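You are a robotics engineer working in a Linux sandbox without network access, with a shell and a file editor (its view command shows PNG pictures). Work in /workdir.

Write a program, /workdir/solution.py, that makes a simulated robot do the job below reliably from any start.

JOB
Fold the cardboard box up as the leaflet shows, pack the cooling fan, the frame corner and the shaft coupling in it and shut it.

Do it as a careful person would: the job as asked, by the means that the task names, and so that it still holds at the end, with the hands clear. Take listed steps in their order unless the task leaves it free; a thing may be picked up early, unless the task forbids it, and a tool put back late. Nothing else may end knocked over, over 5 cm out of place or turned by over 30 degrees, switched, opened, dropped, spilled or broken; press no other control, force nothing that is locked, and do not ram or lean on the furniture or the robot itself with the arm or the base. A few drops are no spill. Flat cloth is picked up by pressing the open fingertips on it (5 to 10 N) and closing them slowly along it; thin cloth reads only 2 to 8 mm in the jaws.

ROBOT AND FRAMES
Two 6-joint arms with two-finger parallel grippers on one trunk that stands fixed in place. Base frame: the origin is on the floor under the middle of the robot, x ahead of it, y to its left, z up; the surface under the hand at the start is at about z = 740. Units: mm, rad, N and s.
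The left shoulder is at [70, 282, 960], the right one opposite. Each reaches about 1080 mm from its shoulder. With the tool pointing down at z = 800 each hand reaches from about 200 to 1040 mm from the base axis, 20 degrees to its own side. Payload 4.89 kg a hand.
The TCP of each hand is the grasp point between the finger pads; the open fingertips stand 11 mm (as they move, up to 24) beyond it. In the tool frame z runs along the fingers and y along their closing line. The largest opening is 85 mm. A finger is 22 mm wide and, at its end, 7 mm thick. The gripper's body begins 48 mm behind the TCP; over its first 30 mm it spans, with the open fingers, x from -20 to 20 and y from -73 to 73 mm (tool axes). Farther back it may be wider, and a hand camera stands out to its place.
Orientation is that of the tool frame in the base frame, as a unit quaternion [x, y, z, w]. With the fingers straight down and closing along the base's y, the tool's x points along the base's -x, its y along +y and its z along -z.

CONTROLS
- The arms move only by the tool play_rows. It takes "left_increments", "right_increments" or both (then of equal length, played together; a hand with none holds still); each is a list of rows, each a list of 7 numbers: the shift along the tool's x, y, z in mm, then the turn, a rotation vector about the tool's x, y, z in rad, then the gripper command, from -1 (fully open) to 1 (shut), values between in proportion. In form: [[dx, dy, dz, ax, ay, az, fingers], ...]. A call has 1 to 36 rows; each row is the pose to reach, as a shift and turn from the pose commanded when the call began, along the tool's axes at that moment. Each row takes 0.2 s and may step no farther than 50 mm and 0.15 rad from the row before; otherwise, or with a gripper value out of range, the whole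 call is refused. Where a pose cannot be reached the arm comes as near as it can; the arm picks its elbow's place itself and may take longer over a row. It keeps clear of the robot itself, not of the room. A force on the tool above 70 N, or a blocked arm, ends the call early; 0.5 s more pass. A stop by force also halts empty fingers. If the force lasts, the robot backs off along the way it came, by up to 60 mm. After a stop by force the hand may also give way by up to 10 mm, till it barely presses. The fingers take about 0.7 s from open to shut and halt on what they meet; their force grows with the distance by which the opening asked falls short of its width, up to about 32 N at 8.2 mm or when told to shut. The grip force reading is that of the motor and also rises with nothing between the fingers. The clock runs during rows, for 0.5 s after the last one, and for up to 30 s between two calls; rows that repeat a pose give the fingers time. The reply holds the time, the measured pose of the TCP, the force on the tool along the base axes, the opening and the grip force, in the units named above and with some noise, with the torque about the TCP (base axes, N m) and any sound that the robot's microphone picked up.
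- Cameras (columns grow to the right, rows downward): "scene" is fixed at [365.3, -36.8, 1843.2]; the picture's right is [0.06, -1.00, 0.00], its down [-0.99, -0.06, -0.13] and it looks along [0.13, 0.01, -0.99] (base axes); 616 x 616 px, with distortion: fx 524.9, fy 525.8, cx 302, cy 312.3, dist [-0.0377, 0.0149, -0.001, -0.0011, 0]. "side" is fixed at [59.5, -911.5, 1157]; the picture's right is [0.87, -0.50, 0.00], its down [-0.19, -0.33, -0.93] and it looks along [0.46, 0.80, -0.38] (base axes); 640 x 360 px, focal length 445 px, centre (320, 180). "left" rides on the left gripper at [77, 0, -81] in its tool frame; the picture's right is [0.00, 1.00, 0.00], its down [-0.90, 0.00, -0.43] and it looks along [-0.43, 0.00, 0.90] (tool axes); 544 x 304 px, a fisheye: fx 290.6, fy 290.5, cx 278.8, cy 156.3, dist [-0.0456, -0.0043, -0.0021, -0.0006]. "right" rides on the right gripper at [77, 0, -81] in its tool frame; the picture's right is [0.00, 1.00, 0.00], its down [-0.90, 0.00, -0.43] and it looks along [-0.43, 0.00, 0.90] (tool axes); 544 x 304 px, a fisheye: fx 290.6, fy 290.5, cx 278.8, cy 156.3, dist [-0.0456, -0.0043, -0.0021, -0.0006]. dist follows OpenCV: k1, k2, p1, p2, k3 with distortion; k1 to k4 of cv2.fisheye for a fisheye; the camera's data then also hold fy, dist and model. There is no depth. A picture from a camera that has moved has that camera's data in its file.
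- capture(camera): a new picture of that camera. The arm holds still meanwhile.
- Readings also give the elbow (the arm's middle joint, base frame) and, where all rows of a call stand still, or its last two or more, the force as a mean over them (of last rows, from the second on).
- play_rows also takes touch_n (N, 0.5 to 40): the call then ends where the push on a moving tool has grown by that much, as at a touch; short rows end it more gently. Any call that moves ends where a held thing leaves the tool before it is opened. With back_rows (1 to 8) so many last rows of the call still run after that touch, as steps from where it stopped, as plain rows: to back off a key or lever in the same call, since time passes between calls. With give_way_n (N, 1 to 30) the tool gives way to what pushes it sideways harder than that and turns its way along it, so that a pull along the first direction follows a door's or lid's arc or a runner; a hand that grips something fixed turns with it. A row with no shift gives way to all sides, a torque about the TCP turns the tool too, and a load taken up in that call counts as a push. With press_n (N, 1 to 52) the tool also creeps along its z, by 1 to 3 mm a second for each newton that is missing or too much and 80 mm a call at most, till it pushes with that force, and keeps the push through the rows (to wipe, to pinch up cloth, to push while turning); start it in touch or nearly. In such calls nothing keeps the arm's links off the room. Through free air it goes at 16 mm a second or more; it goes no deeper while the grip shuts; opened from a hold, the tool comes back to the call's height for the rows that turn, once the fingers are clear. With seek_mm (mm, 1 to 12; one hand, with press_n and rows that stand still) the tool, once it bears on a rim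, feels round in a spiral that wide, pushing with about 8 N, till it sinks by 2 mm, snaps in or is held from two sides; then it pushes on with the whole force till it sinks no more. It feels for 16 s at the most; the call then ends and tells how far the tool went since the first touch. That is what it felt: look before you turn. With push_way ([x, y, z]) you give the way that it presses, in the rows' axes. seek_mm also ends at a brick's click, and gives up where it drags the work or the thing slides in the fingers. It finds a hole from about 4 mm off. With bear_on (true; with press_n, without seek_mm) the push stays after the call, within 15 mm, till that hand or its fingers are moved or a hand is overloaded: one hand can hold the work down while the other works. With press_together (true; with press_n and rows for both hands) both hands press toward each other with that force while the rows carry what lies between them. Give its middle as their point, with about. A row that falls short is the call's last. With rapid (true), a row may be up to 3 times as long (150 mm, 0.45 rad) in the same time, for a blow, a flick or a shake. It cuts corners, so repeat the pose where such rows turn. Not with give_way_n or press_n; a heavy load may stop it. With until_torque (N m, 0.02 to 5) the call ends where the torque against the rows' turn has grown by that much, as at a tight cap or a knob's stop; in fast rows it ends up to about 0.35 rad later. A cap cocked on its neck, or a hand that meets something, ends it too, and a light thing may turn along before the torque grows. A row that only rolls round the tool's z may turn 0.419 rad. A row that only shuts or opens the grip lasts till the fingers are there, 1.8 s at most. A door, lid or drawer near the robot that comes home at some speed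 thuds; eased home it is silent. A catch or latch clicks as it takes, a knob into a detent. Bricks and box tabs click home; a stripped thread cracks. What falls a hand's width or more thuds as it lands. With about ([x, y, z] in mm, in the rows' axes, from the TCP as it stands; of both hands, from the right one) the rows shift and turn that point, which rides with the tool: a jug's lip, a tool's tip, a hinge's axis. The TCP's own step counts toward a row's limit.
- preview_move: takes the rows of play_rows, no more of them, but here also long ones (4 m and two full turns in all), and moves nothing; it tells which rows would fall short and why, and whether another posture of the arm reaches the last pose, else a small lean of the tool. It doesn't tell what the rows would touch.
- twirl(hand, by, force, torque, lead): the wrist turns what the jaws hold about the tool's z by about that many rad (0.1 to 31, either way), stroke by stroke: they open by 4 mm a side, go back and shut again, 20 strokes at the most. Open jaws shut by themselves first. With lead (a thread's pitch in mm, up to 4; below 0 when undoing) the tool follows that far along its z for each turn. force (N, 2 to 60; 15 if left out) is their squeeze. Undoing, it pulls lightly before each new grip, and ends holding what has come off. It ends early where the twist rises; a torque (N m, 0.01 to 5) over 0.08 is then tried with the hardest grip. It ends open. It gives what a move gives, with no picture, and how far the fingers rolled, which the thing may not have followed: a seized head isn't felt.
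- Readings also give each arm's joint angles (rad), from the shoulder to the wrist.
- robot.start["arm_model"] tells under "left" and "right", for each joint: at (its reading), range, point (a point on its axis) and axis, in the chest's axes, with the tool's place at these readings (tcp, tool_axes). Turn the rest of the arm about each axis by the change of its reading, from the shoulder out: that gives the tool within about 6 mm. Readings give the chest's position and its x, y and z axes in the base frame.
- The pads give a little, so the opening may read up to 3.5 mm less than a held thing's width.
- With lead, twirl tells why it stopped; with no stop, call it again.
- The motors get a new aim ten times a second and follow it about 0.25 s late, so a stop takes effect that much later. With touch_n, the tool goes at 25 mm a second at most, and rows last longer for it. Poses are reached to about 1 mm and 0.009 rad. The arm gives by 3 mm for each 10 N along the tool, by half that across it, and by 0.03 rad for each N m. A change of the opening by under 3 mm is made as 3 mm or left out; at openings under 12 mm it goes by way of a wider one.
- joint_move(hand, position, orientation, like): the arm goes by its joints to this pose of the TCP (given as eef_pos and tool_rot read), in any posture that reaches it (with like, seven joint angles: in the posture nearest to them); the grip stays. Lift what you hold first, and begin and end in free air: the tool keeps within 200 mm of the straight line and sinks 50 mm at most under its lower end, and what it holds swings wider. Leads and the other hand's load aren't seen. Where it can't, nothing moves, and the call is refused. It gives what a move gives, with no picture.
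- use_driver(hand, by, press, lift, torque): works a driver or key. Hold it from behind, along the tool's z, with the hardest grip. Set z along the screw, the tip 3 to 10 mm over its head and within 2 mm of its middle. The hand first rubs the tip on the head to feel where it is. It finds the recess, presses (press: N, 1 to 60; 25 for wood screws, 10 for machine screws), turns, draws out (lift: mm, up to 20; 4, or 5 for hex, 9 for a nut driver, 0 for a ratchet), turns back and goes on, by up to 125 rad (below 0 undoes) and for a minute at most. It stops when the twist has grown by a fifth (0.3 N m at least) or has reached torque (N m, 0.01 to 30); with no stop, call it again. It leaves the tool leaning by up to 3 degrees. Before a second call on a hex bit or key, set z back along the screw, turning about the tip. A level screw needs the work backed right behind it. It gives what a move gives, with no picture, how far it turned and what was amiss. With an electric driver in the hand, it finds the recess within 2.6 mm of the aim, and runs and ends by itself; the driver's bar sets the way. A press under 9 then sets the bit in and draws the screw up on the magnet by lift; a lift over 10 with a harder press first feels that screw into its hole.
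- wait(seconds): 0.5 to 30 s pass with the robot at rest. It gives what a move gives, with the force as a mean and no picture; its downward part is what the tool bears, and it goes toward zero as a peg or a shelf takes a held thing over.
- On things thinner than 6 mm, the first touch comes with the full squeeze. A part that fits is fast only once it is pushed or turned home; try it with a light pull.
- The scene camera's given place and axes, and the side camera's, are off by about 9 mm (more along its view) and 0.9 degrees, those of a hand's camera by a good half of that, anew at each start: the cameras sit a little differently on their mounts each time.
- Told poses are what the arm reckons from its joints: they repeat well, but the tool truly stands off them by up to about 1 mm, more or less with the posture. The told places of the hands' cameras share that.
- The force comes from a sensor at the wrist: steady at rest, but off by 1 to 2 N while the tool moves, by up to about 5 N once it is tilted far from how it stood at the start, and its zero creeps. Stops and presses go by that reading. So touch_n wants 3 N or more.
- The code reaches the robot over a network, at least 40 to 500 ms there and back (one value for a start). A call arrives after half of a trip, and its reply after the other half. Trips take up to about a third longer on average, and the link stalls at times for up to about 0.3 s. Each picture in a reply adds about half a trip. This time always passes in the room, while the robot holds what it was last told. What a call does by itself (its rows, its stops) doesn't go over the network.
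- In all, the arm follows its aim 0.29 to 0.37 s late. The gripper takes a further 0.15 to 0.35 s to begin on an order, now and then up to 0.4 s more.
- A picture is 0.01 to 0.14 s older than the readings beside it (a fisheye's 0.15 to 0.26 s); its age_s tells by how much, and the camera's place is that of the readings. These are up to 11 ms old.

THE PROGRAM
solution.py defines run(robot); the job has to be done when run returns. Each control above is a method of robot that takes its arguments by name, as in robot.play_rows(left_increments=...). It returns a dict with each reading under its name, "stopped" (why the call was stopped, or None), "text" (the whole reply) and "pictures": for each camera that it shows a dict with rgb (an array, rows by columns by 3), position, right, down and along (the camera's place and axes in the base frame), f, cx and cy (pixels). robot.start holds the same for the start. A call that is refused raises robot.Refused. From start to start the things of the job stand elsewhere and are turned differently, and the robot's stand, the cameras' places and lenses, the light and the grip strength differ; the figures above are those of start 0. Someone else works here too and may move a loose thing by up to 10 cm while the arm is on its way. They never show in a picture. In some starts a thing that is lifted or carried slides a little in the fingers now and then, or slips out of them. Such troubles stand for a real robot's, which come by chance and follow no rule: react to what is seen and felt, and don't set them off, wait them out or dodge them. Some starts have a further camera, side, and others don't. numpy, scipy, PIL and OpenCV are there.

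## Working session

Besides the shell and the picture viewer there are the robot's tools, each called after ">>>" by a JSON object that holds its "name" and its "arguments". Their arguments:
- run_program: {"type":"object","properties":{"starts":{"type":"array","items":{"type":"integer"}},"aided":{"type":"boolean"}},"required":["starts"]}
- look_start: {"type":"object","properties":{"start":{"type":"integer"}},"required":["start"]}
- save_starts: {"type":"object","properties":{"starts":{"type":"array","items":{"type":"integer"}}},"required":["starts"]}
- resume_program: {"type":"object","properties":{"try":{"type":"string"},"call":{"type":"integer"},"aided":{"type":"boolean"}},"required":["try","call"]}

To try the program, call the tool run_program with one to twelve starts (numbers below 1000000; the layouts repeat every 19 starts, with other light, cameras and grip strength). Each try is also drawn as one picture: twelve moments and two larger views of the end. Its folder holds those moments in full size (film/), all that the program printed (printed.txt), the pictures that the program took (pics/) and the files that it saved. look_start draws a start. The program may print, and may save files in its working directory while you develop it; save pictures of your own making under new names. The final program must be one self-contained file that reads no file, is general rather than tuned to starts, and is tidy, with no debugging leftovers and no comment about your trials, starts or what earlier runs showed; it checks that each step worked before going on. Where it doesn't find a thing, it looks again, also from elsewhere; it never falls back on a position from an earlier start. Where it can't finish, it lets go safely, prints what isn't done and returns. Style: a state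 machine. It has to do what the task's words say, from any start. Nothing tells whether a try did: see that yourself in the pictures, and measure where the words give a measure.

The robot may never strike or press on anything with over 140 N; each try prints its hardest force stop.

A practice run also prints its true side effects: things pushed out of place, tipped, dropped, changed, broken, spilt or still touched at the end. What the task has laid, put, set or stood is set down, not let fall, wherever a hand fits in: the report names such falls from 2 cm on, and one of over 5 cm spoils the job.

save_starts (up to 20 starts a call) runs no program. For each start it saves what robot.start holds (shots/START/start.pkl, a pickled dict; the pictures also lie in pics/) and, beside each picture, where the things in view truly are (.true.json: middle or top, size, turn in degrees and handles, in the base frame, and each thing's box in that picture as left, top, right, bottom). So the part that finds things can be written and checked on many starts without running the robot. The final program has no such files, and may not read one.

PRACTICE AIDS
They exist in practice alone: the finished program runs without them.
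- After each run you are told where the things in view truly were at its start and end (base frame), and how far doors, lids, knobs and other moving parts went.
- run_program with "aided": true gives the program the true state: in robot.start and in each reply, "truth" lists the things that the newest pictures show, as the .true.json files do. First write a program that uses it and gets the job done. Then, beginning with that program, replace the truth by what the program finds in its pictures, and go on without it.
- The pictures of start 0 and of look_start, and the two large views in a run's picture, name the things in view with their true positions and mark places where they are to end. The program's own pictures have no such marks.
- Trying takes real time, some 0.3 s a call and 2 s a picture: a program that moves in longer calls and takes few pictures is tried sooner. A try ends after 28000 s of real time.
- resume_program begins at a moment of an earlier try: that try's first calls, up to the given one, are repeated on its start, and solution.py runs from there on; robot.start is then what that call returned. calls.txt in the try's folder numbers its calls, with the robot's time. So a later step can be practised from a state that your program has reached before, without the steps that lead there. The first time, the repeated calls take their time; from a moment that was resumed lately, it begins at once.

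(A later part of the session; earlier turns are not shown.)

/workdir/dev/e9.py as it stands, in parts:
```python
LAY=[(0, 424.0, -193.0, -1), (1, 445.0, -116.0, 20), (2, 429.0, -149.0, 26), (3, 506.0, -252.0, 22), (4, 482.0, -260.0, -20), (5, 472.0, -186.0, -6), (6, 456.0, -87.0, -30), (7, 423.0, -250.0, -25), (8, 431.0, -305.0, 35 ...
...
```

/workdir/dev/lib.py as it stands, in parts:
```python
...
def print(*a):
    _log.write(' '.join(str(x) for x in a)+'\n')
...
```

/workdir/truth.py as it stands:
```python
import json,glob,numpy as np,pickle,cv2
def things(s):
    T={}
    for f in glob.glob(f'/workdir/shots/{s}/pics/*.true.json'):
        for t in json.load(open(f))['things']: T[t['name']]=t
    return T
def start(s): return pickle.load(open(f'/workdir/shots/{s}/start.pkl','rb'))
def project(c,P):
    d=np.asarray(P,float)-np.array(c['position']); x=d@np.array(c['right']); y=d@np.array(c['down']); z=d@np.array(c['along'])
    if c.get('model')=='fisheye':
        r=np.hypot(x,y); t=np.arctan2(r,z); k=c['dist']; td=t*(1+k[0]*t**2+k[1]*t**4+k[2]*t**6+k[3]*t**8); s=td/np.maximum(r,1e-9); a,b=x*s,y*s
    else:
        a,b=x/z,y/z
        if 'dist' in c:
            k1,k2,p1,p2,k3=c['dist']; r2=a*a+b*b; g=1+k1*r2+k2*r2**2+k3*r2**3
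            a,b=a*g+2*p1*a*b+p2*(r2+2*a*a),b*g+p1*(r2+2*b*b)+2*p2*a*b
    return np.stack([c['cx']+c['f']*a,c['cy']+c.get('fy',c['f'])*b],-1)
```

```bash
cd /workdir; cat dev/e2.py dev/e3.py dev/e4.py dev/e5.py dev/e6.py dev/e7.py dev/e8.py; cat dev/lay.txt
```

```text
def run(robot):
    A=Arms(robot); A.setbox(472.5,-186.2,-6.5)
    near=Panel(A,'left','right side',-XX,96.5,55.5,YY*20,CROSS['left'])
    far=Panel(A,'right','left side',XX,96.5,55.5,-YY*20,CROSS['right'])
    A.play(right=[([0,-60,200],DOWN,0),([0,-50,30],holdR('right'),0),([0,-50,10],None,0,2)],left=[([-100,150,200],CROSS['left'],30),near.pose(62,110,8)],step=45)
    press(A,'right'); A.show('held')
    near.crease(); near.fold(165)
    A.setbox(*truthbox(A))
    A.play(left=[([-60,80,100],holdR('left',15)@rot('z',45),0),([0,50,90],holdR('left'),0),([0,50,10],None,0,3)],right=[([0,-50,40],None,0),([60,-80,100],holdR('right',20),30),far.pose(62,100,8)],step=40)
    press(A,'left'); A.show('held')
    far.crease(); far.fold(165)
    A.go('left',[0,50,8]); press(A,'left',20)
    A.cap('scene'); A.setbox(*truthbox(A)); A.show('sides done')
    ear(A,'right',1,-1); ear(A,'right',-1,-1)
    A.cap('side')
    A.play(right=[([-30,-80,100],holdR('right',15),0),([0,-45,90],holdR('right'),0),([0,-45,10],None,0,3)],left=[([0,50,40],None,0),([30,100,100],holdR('left',20),45),([100,110,100],CROSS['left'],45)],step=40)
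    press(A,'right',20); A.setbox(*truthbox(A)); A.show('held')
    ear(A,'left',1,1); ear(A,'left',-1,1)
    A.play(left=[([0,200,100],DOWN,30)])
    A.cap('scene','side','left'); A.show('end')
def run(robot):
    A=Arms(robot); A.setbox(470.3,-186,-6.3)
    press(A,'right',40); A.show('held')
    front_up(A); A.cap('left','right','side')
    front_down(A)
def run(robot):
    A=Arms(robot); A.setbox(470.8,-186.8,-6.3); h='left'
    A.w[h]=32; A.w['right']=0; A.p[h]=A.o+A.B@np.array([0,68,18.])+ZZ*tipz(32); A.R[h]=A.B@DOWN
    A.play(**{h:[([0,66,6],DOWN,34,3),([0,71,7],DOWN,0,1),([0,78,13],DOWN,0,7),STILL]}); A.show('pinch')
    A.play(**{h:[([0,78,6],DOWN,0,4),STILL]}); A.show('down')
    A.play(**{h:[([0,78.2,8],DOWN,30,3),STILL]}); A.show('open')
    A.play(**{h:[([0,78.2,100],DOWN,30,3),STILL]}); A.show('up'); A.sync(h)
    A.cap('left')
    A.setbox(*truthbox(A))
    near=Panel(A,'left','',-XX,92,42,-YY*230,CROSS['left'])
    far=Panel(A,'right','',XX,92,42,-YY*230,CROSS['right'])
    flap=Panel(A,'right','',-YY,289.8,46,XX*35,DOWN)
    A.play(right=[([0,-50,30],None,0,2),([0,-70,100],None,0,2),([30,-270,60],None,0),([30,-270,22],None,0,2),STILL],left=[STILL,STILL,([-120,-100,110],CROSS['left'],30),near.pose(50,90,8)],step=45); A.sync('right')
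    A.go('right',[30,-270,9],n=2); press(A,'right'); A.cap('left'); A.show('held')
    near.crease(amax=36); near.fold(176,r=33)
    swap(A,'left',[-8,-170,3],holdR('left',42),'right',[([80,-290,100],holdR('right',15)@rot('z',-45),30),far.pose(50,90,8)])
    A.cap('right'); A.setbox(*truthbox(A))
    far.crease(amax=36); far.fold(176,r=33)
    A.play(right=[([50,-300,90],DOWN,30),flap.pose(54,90,8)])
    A.cap('right')
    flap.crease(amax=35); flap.fold(176,r=37)
    A.cap('right','left','side','scene'); A.show('end')
def run(robot):
    A=Arms(robot); A.setbox(471,-188,-6.2); h='left'; A.w['right']=0
    A.play(left=[([0,77,80],DOWN,0,4),([0,77,64],DOWN,0,3),STILL]); A.show('above')
    for n in (8,16,25,35,45):
        r=A.go(h,None,n=8,press_n=n,push_way=way(A,h,-ZZ)); A.show(f'press {n}')
        print({k:t['now'] for k,t in A.T.items() if 'wall' in k})
    A.go(h,[0,77,80],n=3); A.go(h,None,n=3); A.show('off'); A.sync(h)
    print({k:t['now'] for k,t in A.T.items() if 'wall' in k})
    A.cap('right')
def run(robot):
    A=Arms(robot); A.setbox(472,-188,-6.0); A.w['right']=0; A.w['left']=0
    A.play(right=[([0,-50,30],None,0,2),([0,-70,100],None,0,2),([0,-200,120],holdR('right',10),0)],left=[([0,78.2,80],DOWN,35,3),STILL,([0,78.2,35],DOWN,35,3),([0,78.2,35],DOWN,0,1),STILL,STILL]); A.sync('right'); A.show('grip wall')
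    A.setbox(472,-88,0)
    A.play(left=[([0,78.2,35],DOWN,0,10),STILL,(None,None,35,1),STILL,([0,78.2,100],DOWN,35)]); A.show('moved')
    A.cap('scene'); A.setbox(*truthbox(A))
    near=Panel(A,'right','',-XX,92,47,-YY*232,CROSS['right'])
    far=Panel(A,'right','',XX,92,47,-YY*232,CROSS['right'])
    flap=Panel(A,'right','',-YY,289.8,46,XX*35,DOWN)
    A.play(left=[([0,-120,110],holdR('left',42),0),([0,-168,30],None,0),([0,-170,10],None,0,2),STILL],right=[([-100,-260,110],CROSS['right'],30),near.pose(54,90,8)],step=45)
    press(A,'left'); A.show('held')
    near.crease(amax=36); near.fold(176,r=38)
    A.play(right=[far.pose(54,90,8)])
    far.crease(amax=36); far.fold(176,r=38)
    A.play(right=[([50,-300,90],DOWN,30),flap.pose(54,90,8)])
    flap.crease(amax=35); flap.fold(176,r=37,dwell=15)
    A.cap('right','side','scene'); A.show('end')
def run(robot):
    A=Arms(robot); A.setbox(470,-88.3,0); A.w['right']=30; A.w['left']=0
    near=Panel(A,'right','',-XX,92,47,-YY*232,CROSS['right'])
    flap=Panel(A,'right','',-YY,289.8,46,XX*35,DOWN)
    A.play(left=[([0,-165,30],None,0,2),([0,-120,110],None,0,2)]); A.sync('left')
    grip_front(A); move(A,570,-88)
    A.play(left=[([0,-120,110],holdR('left',42),0),([0,-168,30],None,0),([0,-170,10],None,0,2),STILL],right=[([-100,-260,110],CROSS['right'],30),near.pose(54,90,8)],step=45)
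    press(A,'left'); A.show('held')
    near.crease(amax=36); near.fold(176,r=38)
    A.play(right=[([50,-300,90],DOWN,30),flap.pose(54,90,8)])
    flap.crease(amax=35); flap.fold(176,r=37,dwell=15)
    A.play(left=[([0,-165,30],None,0,2),([0,-120,110],None,0,2),([0,60,110],holdR('left',30),0),([0,45,30],None,0),([0,45,10],None,0,2),STILL],right=[STILL,STILL,([88,-290,90],lean(-YY,40)@CROSS['right'],40),STILL],step=45)
    A.sync('left'); press(A,'left',20); A.setbox(*truthbox(A)); A.show('held')
    def grip(b,w,up=0,out=0):
        y,z=chain(b,0,95+up*.8,18+up); return ([89.5,y,z],rx(-b)@lean(-YY,55)@CROSS['right'],w)
    A.play(right=[grip(0,40,40),grip(0,40)+(3,),grip(0,0)+(1,),STILL]); A.show('wing gripped')
    for b0,b1 in((0,45),(45,75),(75,90)):
        A.play(right=[grip(b,0) for b in np.linspace(b0,b1,8)[1:]]+[STILL]); A.show(f'raised {b1}')
    A.play(right=[(None,None,None,20)]); A.show('dwelt'); A.cap('side')
    A.play(right=[grip(b,0) for b in np.linspace(90,52,8)[1:]]+[STILL,(None,None,40,1),STILL,grip(52,40,45),STILL]); A.show('released')
    A.cap('side','scene'); A.show('end')
def run(robot):
    A=Arms(robot); A.setbox(570.5,-88.5,0); A.w['right']=30; A.w['left']=0
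    flap=Panel(A,'right','',-YY,289.8,46,XX*35,DOWN); flap.zt=.3
    flap.fold(105,r=37,dwell=2)
    A.play(left=[([0,-165,30],None,0,2),([0,-120,110],None,0,2)]); A.sync('left')
    RL=lean(-XX,12)@DOWN; g=wing_pose
    A.play(left=[([-60,78.2,95],RL,40),STILL,([-48,78.2,35],RL,40,3),([-48,78.2,35],RL,0,1),STILL,STILL],right=[([88,-260,100],lean(-YY,20)@CROSS['left'],40),g(0,40,50),STILL]); A.show('grip wall')
    A.play(right=[g(0,40)+(3,),g(0,0)+(1,),STILL]); A.show('wing gripped')
    A.play(right=[g(b,0) for b in np.linspace(0,92,16)[1:]]+[(None,None,None,20)]); A.show('raised'); A.cap('side')
    A.play(right=[g(b,0) for b in np.linspace(92,42,8)[1:]]+[STILL,(None,None,40,1),STILL,g(42,40,45),STILL]); A.show('released')
    p=lambda b,a,gap=0,s0=60: push_pose(b,a,gap,s0); f=front_pose
    A.play(left=[(None,None,40,1),STILL,([-60,78.2,95],RL,40),f(110,100),f(90,48),f(83.5,48),STILL],right=[([60,-300,220],lean(-YY,30)@rot('z',-45)@DOWN,0),([0,-340,160],lean(-YY,60)@DOWN,0),([0,-300,90],lean(-YY,75)@DOWN,0),p(37,0,25,100),p(37,0,12),STILL]); A.show('behind'); A.cap('side')
    A.play(right=[p(45,2),p(60,5),p(75,10),p(90,15),p(90,28),p(90,40),STILL]); A.show('back up')
    A.play(right=[cup_pose(42)+(4,),STILL]); A.show('cup')
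    A.play(right=[cup_pose(50),cup_pose(58),STILL]); A.show('cup 58'); A.cap('side','left')
    A.play(left=[f(115,55),f(125,110),f(*flap_pt(58,55,28,15)),STILL]); A.show('at flap'); A.cap('side','left')
    for seg in([(58,55),(59,65),(60,75)],[(61,85),(62,95),(63,105)],[(66,111),(69,112)],[(73,111),(77,109)]):
        A.play(left=[f(*flap_pt(a,q,np.interp(a,[63,77],[28,22])))+(2,) for a,q in seg]+[STILL],right=[cup_pose(a)+(2,) for a,q in seg]+[STILL]); A.show(f'flap {seg[-1]}')
    A.cap('side')
    A.play(left=[f(90,75),STILL]); A.show('flap let go')
    A.play(right=[cup_pose(84)+(2,),cup_pose(91)+(2,),STILL]); A.show('cup 91'); A.cap('side')
    A.play(right=[cup_pose(91,gap=15)+(3,),STILL]); A.show('let go')
    A.play(right=[(None,None,None,30)]); A.show('later')
    A.cap('side','scene'); A.show('end')
LAY=[(0, 424.0, -193.0, -1), (1, 445.0, -116.0, 20), (2, 429.0, -149.0, 26), (3, 506.0, -252.0, 22), (4, 482.0, -260.0, -20), (5, 472.0, -186.0, -6), (6, 456.0, -87.0, -30), (7, 423.0, -250.0, -25), (8, 431.0, -305.0, 35), (9, 420.0, -55.0, 1), (10, 459.0, -273.0, 22), (11, 382.0, -161.0, 10), (12, 397.0, -55.0, -1), (13, 512.0, -220.0, 15), (14, 480.0, -55.0, 19), (15, 428.0, -38.0, 2), (16, 405.0, -161.0, -16), (17, 534.0, -306.0, -3), (18, 412.0, -149.0, 8)]
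```

View /workdir/runs/025_start3/film/03_3s.png

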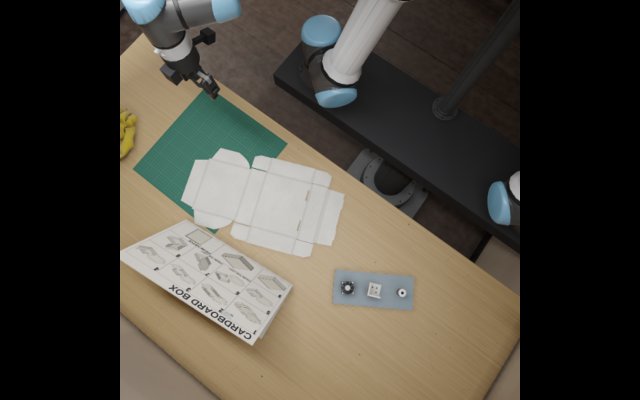

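```bash
cd /workdir; cat > tmp/m.py <<'E'
import cv2,numpy as np,glob
ims=[cv2.imread(f'runs/025_start{s}/pics/002_scene.png') for s in (0,1,2,3,4,6,7,8,9,10)]
print([i.shape for i in ims])
ims=[cv2.resize(i,(400,400),interpolation=cv2.INTER_AREA) for i in ims]
ims+= [ims[0]*0]*2
cv2.imwrite('tmp/a.png',np.vstack([np.hstack(ims[i:i+4]) for i in (0,4,8)]))
E
python3 tmp/m.py
```

```text
[(616, 616, 3), (616, 616, 3), (616, 616, 3), (616, 616, 3), (616, 616, 3), (616, 616, 3), (616, 616, 3), (616, 616, 3), (616, 616, 3), (616, 616, 3)]
```

View /workdir/tmp/a.png

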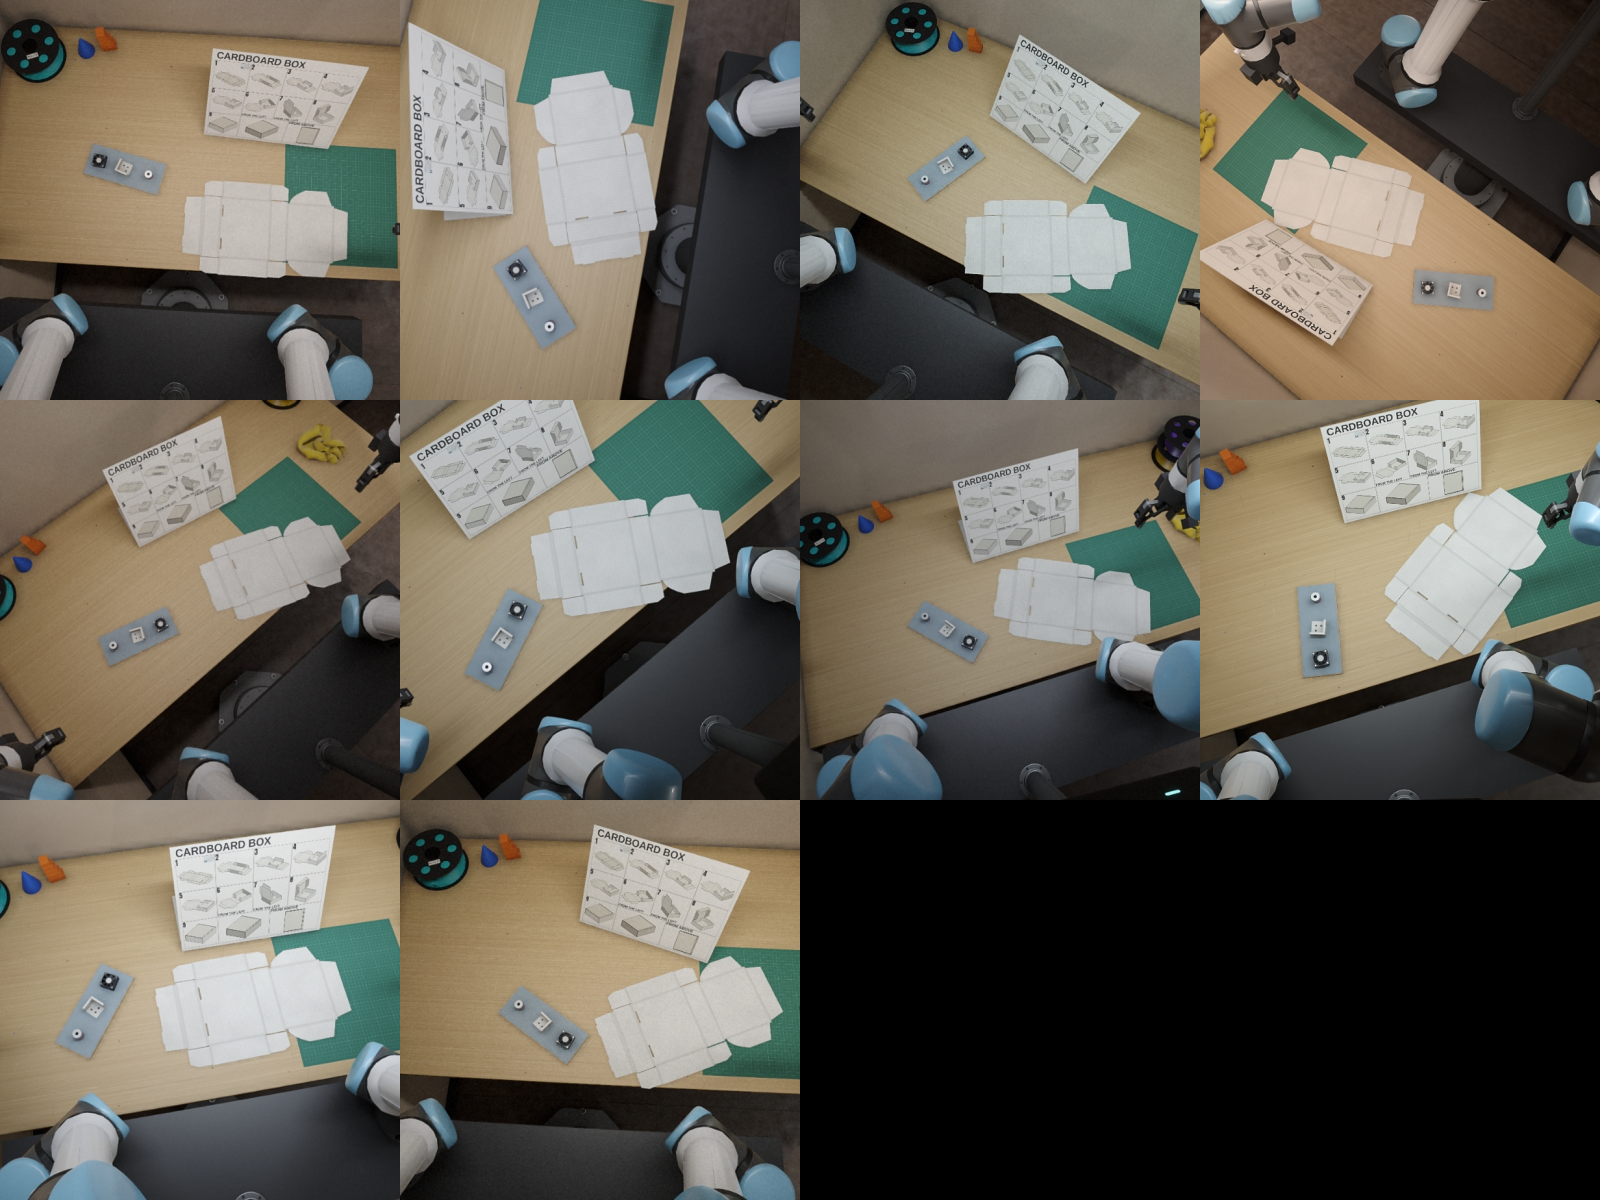

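```bash
cd /workdir; cat > tmp/m.py <<'E'
import cv2,numpy as np,glob
rows=[]
for s in (0,3,7,8):
    fs=[glob.glob(f'runs/025_start{s}/pics/{k}*.png')[0] for k in ('004','009','010')]
    rows.append(np.hstack([cv2.imread(f) for f in fs]))
cv2.imwrite('tmp/a.png',np.vstack(rows))
import truth
for s in range(19):
    r=truth.start(s); print(s,r['left_eef_pos'],r['right_eef_pos'],list(r['pictures']),r['pictures']['scene']['position'])
E
PYTHONPATH=. python3 tmp/m.py
```

```text
Traceback (most recent call last):
  File "/workdir/tmp/m.py", line 1, in <module>
    import cv2,numpy as np,glob
ModuleNotFoundError: No module named 'cv2'
```

View /workdir/tmp/a.png

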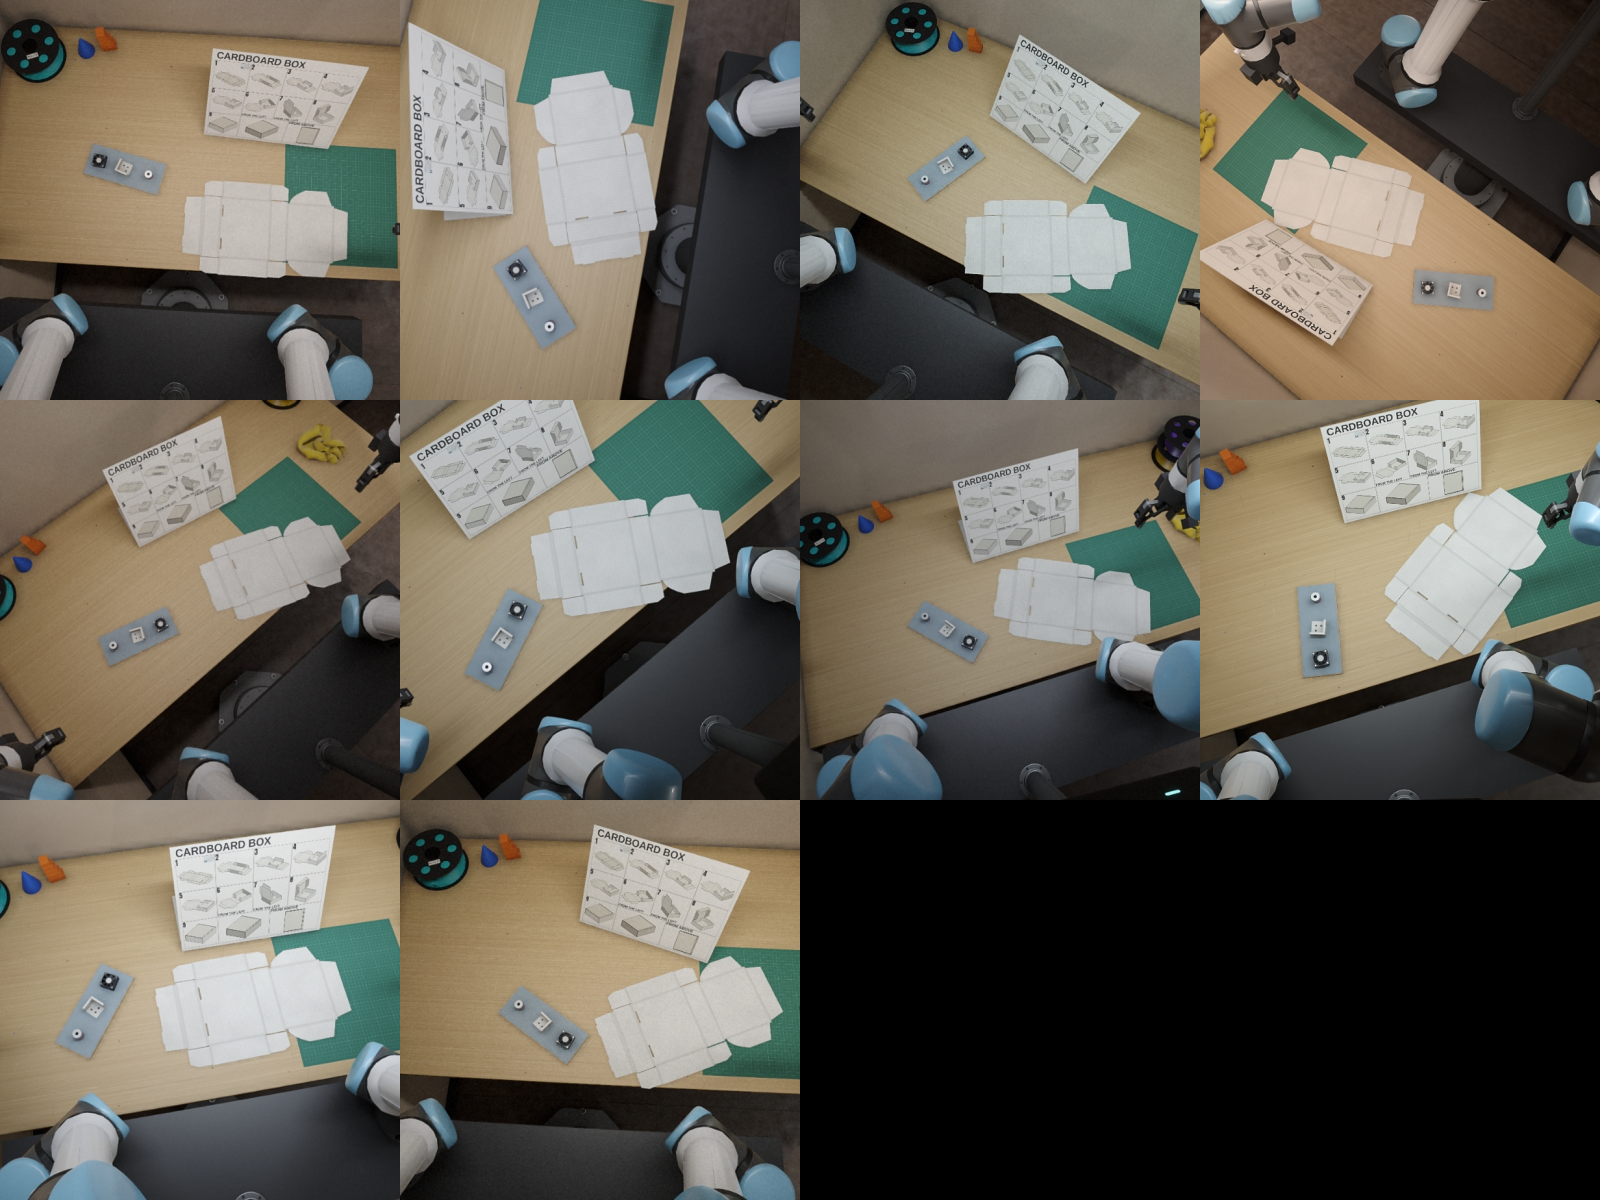

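```bash
cd /workdir; echo $PYTHONPATH; PYTHONPATH=$PYTHONPATH:. python3 tmp/m.py; nproc; free -g | head -2
```

```text
0 [679.8, 332.6, 985.0] [620.1, -209.7, 1068.0] ['scene', 'right', 'left', 'side'] [ 365.3  -36.8 1843.2]
1 [581.5, 290.1, 1069.4] [633.1, -275.8, 996.2] ['scene', 'right', 'left', 'side'] [ 404.7   51.2 1786.1]
2 [549.2, 232.5, 1061.4] [698.0, -240.9, 975.8] ['scene', 'right', 'left', 'side'] [ 250.2 -119.2 1806.1]
3 [615.2, 212.7, 994.7] [569.9, -258.3, 1065.8] ['scene', 'right', 'left', 'side'] [ 606.   -20.6 1838.3]
4 [707.0, 370.1, 977.3] [581.2, -246.4, 1023.5] ['scene', 'right', 'left', 'side'] [ 302.8  180.5 1802.1]
5 [558.9, 282.1, 1034.5] [602.5, -308.0, 1018.2] ['scene', 'right', 'left', 'side'] [ 211.2  -92.7 1766.4]
6 [563.7, 465.3, 1055.8] [551.4, -97.5, 1057.9] ['scene', 'right', 'left', 'side'] [ 195.4  161.4 2152.3]
7 [644.8, 280.6, 1046.3] [586.4, -278.6, 995.6] ['scene', 'right', 'left', 'side'] [  75.6   63.2 1807.3]
8 [554.2, 88.1, 1058.8] [634.0, -469.5, 991.5] ['scene', 'right', 'left', 'side'] [  64.3  -27.8 2152.6]
9 [490.2, 336.9, 1074.5] [560.4, -19.7, 1039.1] ['scene', 'right', 'left', 'side'] [ 122.3  107.7 1753.2]
10 [535.6, 165.6, 1027.6] [532.7, -315.4, 984.5] ['scene', 'right', 'left', 'side'] [ 190.5  -88.8 1815.2]
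11 [597.4, 281.2, 1080.2] [679.6, -319.8, 975.1] ['scene', 'right', 'left', 'side'] [ 310.9  -89.4 1816.5]
12 [571.2, 433.3, 1025.7] [627.8, -7.6, 981.0] ['scene', 'right', 'left', 'side'] [ 310.8   25.8 1847.6]
13 [610.3, 245.7, 1032.4] [559.3, -327.6, 993.5] ['scene', 'right', 'left', 'side'] [ 689.4 -212.  1805.9]
14 [515.5, 440.3, 985.7] [550.3, -105.4, 1057.7] ['scene', 'right', 'left', 'side'] [ 650.8    4.1 1839.4]
15 [500.7, 343.1, 1049.6] [543.1, -138.3, 1050.3] ['scene', 'right', 'left', 'side'] [ 338.6  206.9 1766.9]
16 [625.1, 354.5, 1017.3] [638.7, -190.7, 1081.3] ['scene', 'right', 'left', 'side'] [ 102.9  168.  1822. ]
17 [537.2, 159.7, 992.9] [540.8, -276.9, 1065.7] ['scene', 'right', 'left', 'side'] [ 831.2 -302.1 2146.3]
18 [513.1, 225.6, 1007.3] [570.1, -258.2, 976.6] ['scene', 'right', 'left', 'side'] [  31.9  -78.5 1747.5]
2
               total        used        free      shared  buff/cache   available
Mem:               3           0           3           0           0           3
```

View /workdir/tmp/a.png

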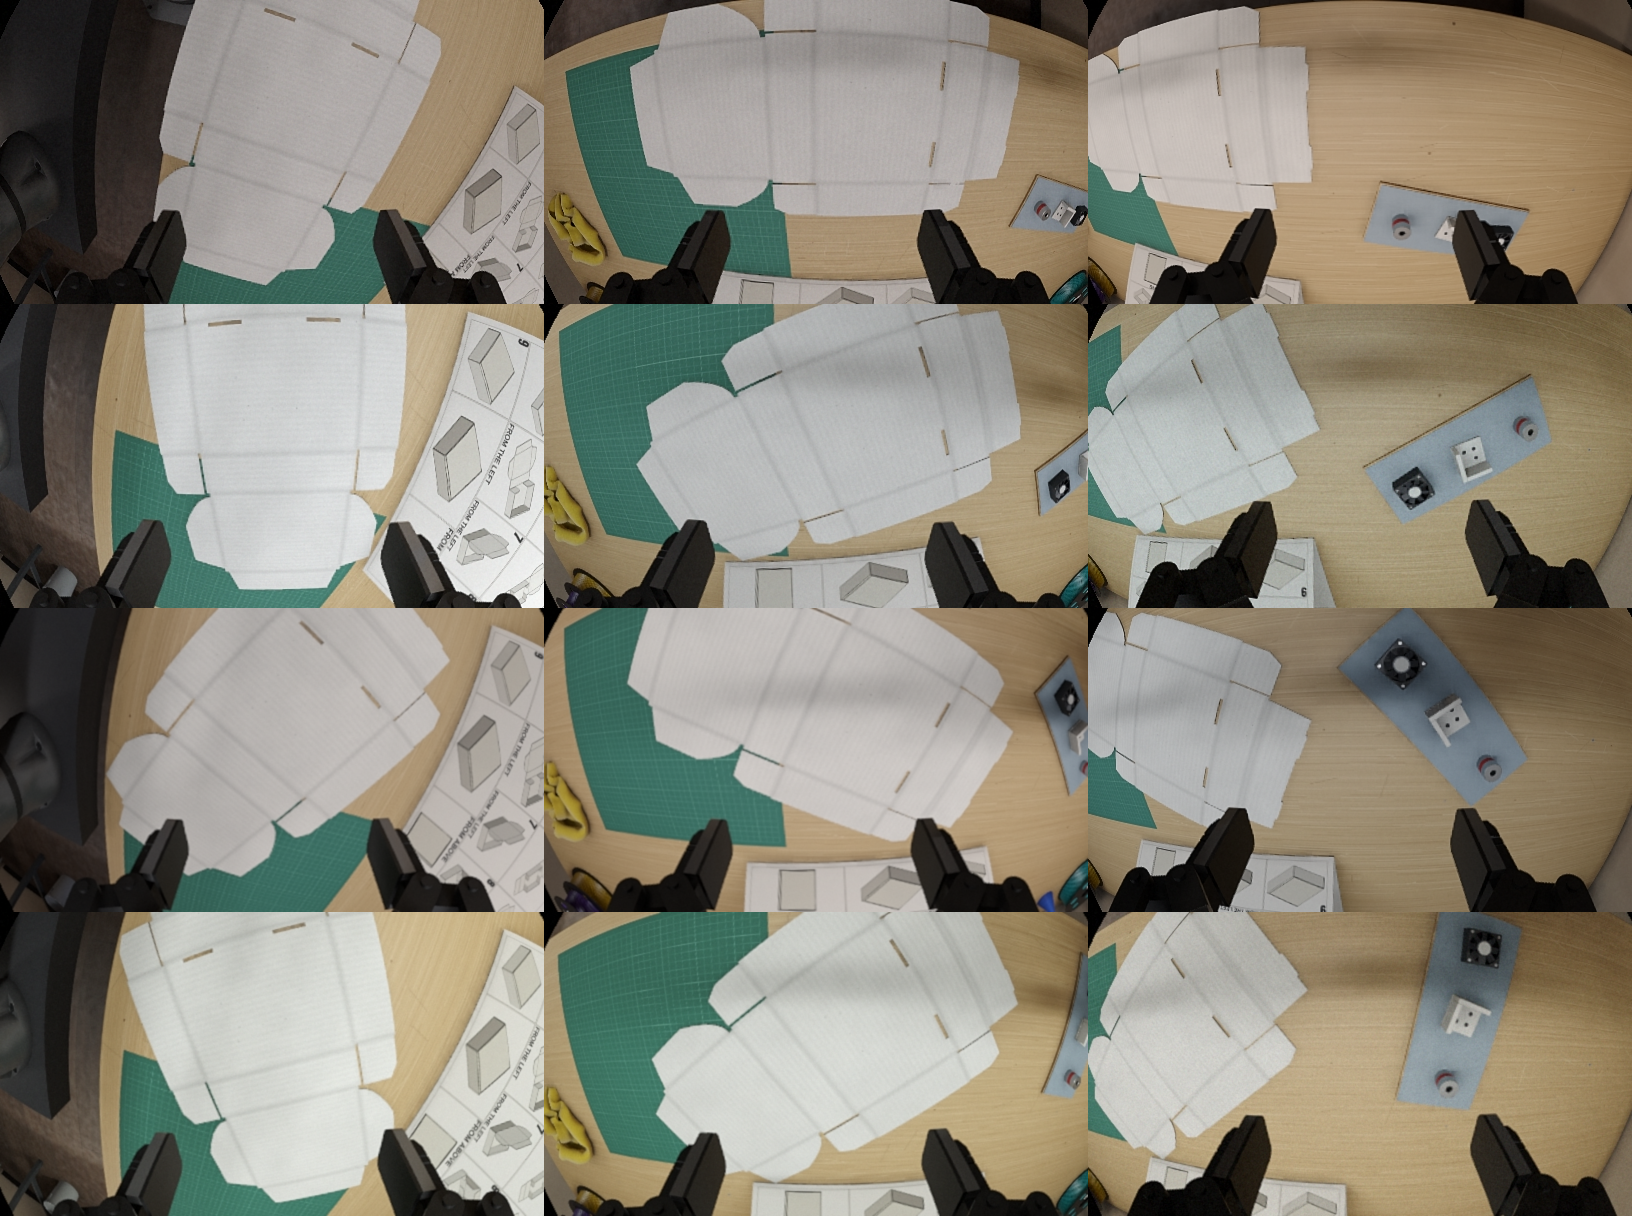

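```bash
cd /workdir; cat dev/e9.py; cat runs/025_start0/pics/009_right.json | head -c 900; echo; cat > dev/vt.py <<'E'
import json,glob,numpy as np,cv2,truth
from dev.lay_ import LAY
def load(f):
    c=json.load(open(f[:-4]+'.json')); c['rgb']=cv2.imread(f)[:,:,::-1].copy(); return c
def pic(run,s,k): return load(glob.glob(f'/workdir/runs/{run}_start{s}/pics/{k}*.png')[0])
def tbox(s):
    b=truth.things(s%19)['cardboard box']; return np.array([*b['centre'][:2],b['yaw']%360-180.])
E
cp dev/lay.txt dev/lay_.py
cat > tmp/m.py <<'E'
from dev.vt import *
s=0; x,y,th=tbox(s); c=pic('025',s,'009')
X,Y=np.meshgrid(np.arange(170,-170,-1/3),np.arange(-350,215,1/3),indexing='ij')
a=np.radians(th); P=np.stack([x+X*np.cos(a)-Y*np.sin(a),y+X*np.sin(a)+Y*np.cos(a),X*0+743],-1)
uv=truth.project(c,P).astype(np.float32)
im=cv2.remap(c['rgb'],uv[...,0],uv[...,1],cv2.INTER_CUBIC)
cv2.imwrite('tmp/a.png',im[:,:,::-1])
print(truth.things(0)['cardboard box'])
E
python3 tmp/m.py
```

```text
LAY=[(0, 424.0, -193.0, -1), (1, 445.0, -116.0, 20), (2, 429.0, -149.0, 26), (3, 506.0, -252.0, 22), (4, 482.0, -260.0, -20), (5, 472.0, -186.0, -6), (6, 456.0, -87.0, -30), (7, 423.0, -250.0, -25), (8, 431.0, -305.0, 35), (9, 420.0, -55.0, 1), (10, 459.0, -273.0, 22), (11, 382.0, -161.0, 10), (12, 397.0, -55.0, -1), (13, 512.0, -220.0, 15), (14, 480.0, -55.0, 19), (15, 428.0, -38.0, 2), (16, 405.0, -161.0, -16), (17, 534.0, -306.0, -3), (18, 412.0, -149.0, 8)]
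def earpose(sx,sy,e,w=0,z=41):
    c,sn=cs(e); return (np.array([sx*(96.5-45*sn),sy*(78.2+45*c),z]),rot('z',sx*sy*(e-90))@DOWN,w)
def phases(A):
    def pan(P,r=44): return [P.pose(P.L+9,110,8),P.pose(P.L+9,0,8),P.pose(P.L+8,3,20),P.at(40,r),P.at(90,r),P.at(170,r)]
    def hold(h,p,deg=35): return [(np.array(p)+[0,0,120],holdR(h,deg),0),(p,holdR(h,deg),0)]
    g=wing_pose; f=front_pose; RL=lean(-XX,12)@DOWN
    return dict(
     far=(hold('left',[0,50,5]),pan(Panel(A,'right','',XX,96.5,55.5,-YY*20,CROSS['right']))),
     near=(pan(Panel(A,'left','',-XX,96.5,55.5,YY*20,CROSS['left'])),hold('right',[0,-50,5])),
     backears=(hold('left',[0,50,5]),[earpose(1,-1,-22),earpose(1,-1,60),earpose(1,-1,158),earpose(1,-1,90),earpose(-1,-1,90),earpose(-1,-1,-22,45,95),earpose(-1,-1,-22),earpose(-1,-1,60),earpose(-1,-1,158)]),
     frontears=([earpose(1,1,-22),earpose(1,1,60),earpose(1,1,158),earpose(1,1,90),earpose(-1,1,90),earpose(-1,1,-22,45,95),earpose(-1,1,-22),earpose(-1,1,60),earpose(-1,1,158)],hold('right',[0,-45,5])),
     front=([([0,190,5],lean(YY,20)@DOWN,30),([0,70,98],DOWN,30),([0,27,68],DOWN,30),([0,66,6],DOWN,30)],hold('right',[0,-45,5])),
     farwing=(hold('left',[0,-170,5],42),pan(Panel(A,'right','',XX,92,47,-YY*232,CROSS['right']),38)),
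     nearwing=(hold('left',[0,-170,5],42),pan(Panel(A,'right','',-XX,92,47,-YY*232,CROSS['right']),38)),
     flap=(hold('left',[0,-170,5],42),pan(Panel(A,'right','',-YY,289.8,46,XX*35,DOWN),38)[:5]),
     back=([([-48,78.2,35],RL,0)],[g(0,40,50),g(0,0),g(45,0),g(92,0)]),
     close=([f(83.5,48)]*5+[f(125,110),f(*flap_pt(58,55,28,15)),f(*flap_pt(77,109,22))],[([0,-340,160],lean(-YY,60)@DOWN,0),push_pose(37,0,25,100),push_pose(37,0,0,60),push_pose(90,15,0,60),cup_pose(42),cup_pose(58),cup_pose(58),cup_pose(77)]))
def test(A,name,x,y,th=0):
    A.setbox(x,y,th); l,r=phases(A)[name]; n=max(len(l),len(r))
    l=[([0,200,200],DOWN,0)]+l+l[-1:]*(n-len(l)); r=[([30,-200,200],DOWN,0)]+r+r[-1:]*(n-len(r))
    try: t=preview(A,left=l,right=r)['text']
    except A.robot.Refused as e: return 'REF '+str(e)[:60]
    return '' if t.startswith('every') else re.sub('; another.*?\)|; no other.*?\)|would fall short|the arm would meet the |hand','',t).replace('\n',' | ')[:150]
def run(robot):
    A=Arms(robot)
    for s,x,y,th in LAY:
        dx={3:15,9:30,17:35,18:50}.get(s,0)
        print('far',s,x-dx,y,th,test(A,'far',x-dx,y,th))
    for name in phases(A):
        for y in (-300,-230,-160,-100,-50,0,50):
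            lo,hi=320,640; why=''; top=test(A,name,600,y)
            while hi-lo>10:
                m=(lo+hi)//2; t=test(A,name,m,y)
                if t: lo=m; why=t
                else: hi=m
            print(name,y,hi,why,'   TOP '+top if top else '')
{"position": [323.9, -263.0, 1073.6], "right": [0.0001, 1.0, -0.003], "down": [0.9041, 0.0013, 0.4275], "along": [0.4275, -0.0028, -0.9041], "f": 290.6, "cx": 278.8, "cy": 156.3, "fy": 290.5, "dist": [-0.0456, -0.0043, -0.0021, -0.0006], "model": "fisheye", "age_s": 0.196}
{'name': 'cardboard box', 'centre': [424.0, -193.0, 741.0], 'size': [193.0, 163.0, 3.0], 'yaw': 179.0, 'tilt': 0, 'foot_top_z': [740.0, 743.0], 'box': [-13, -68, 60, 49]}
```

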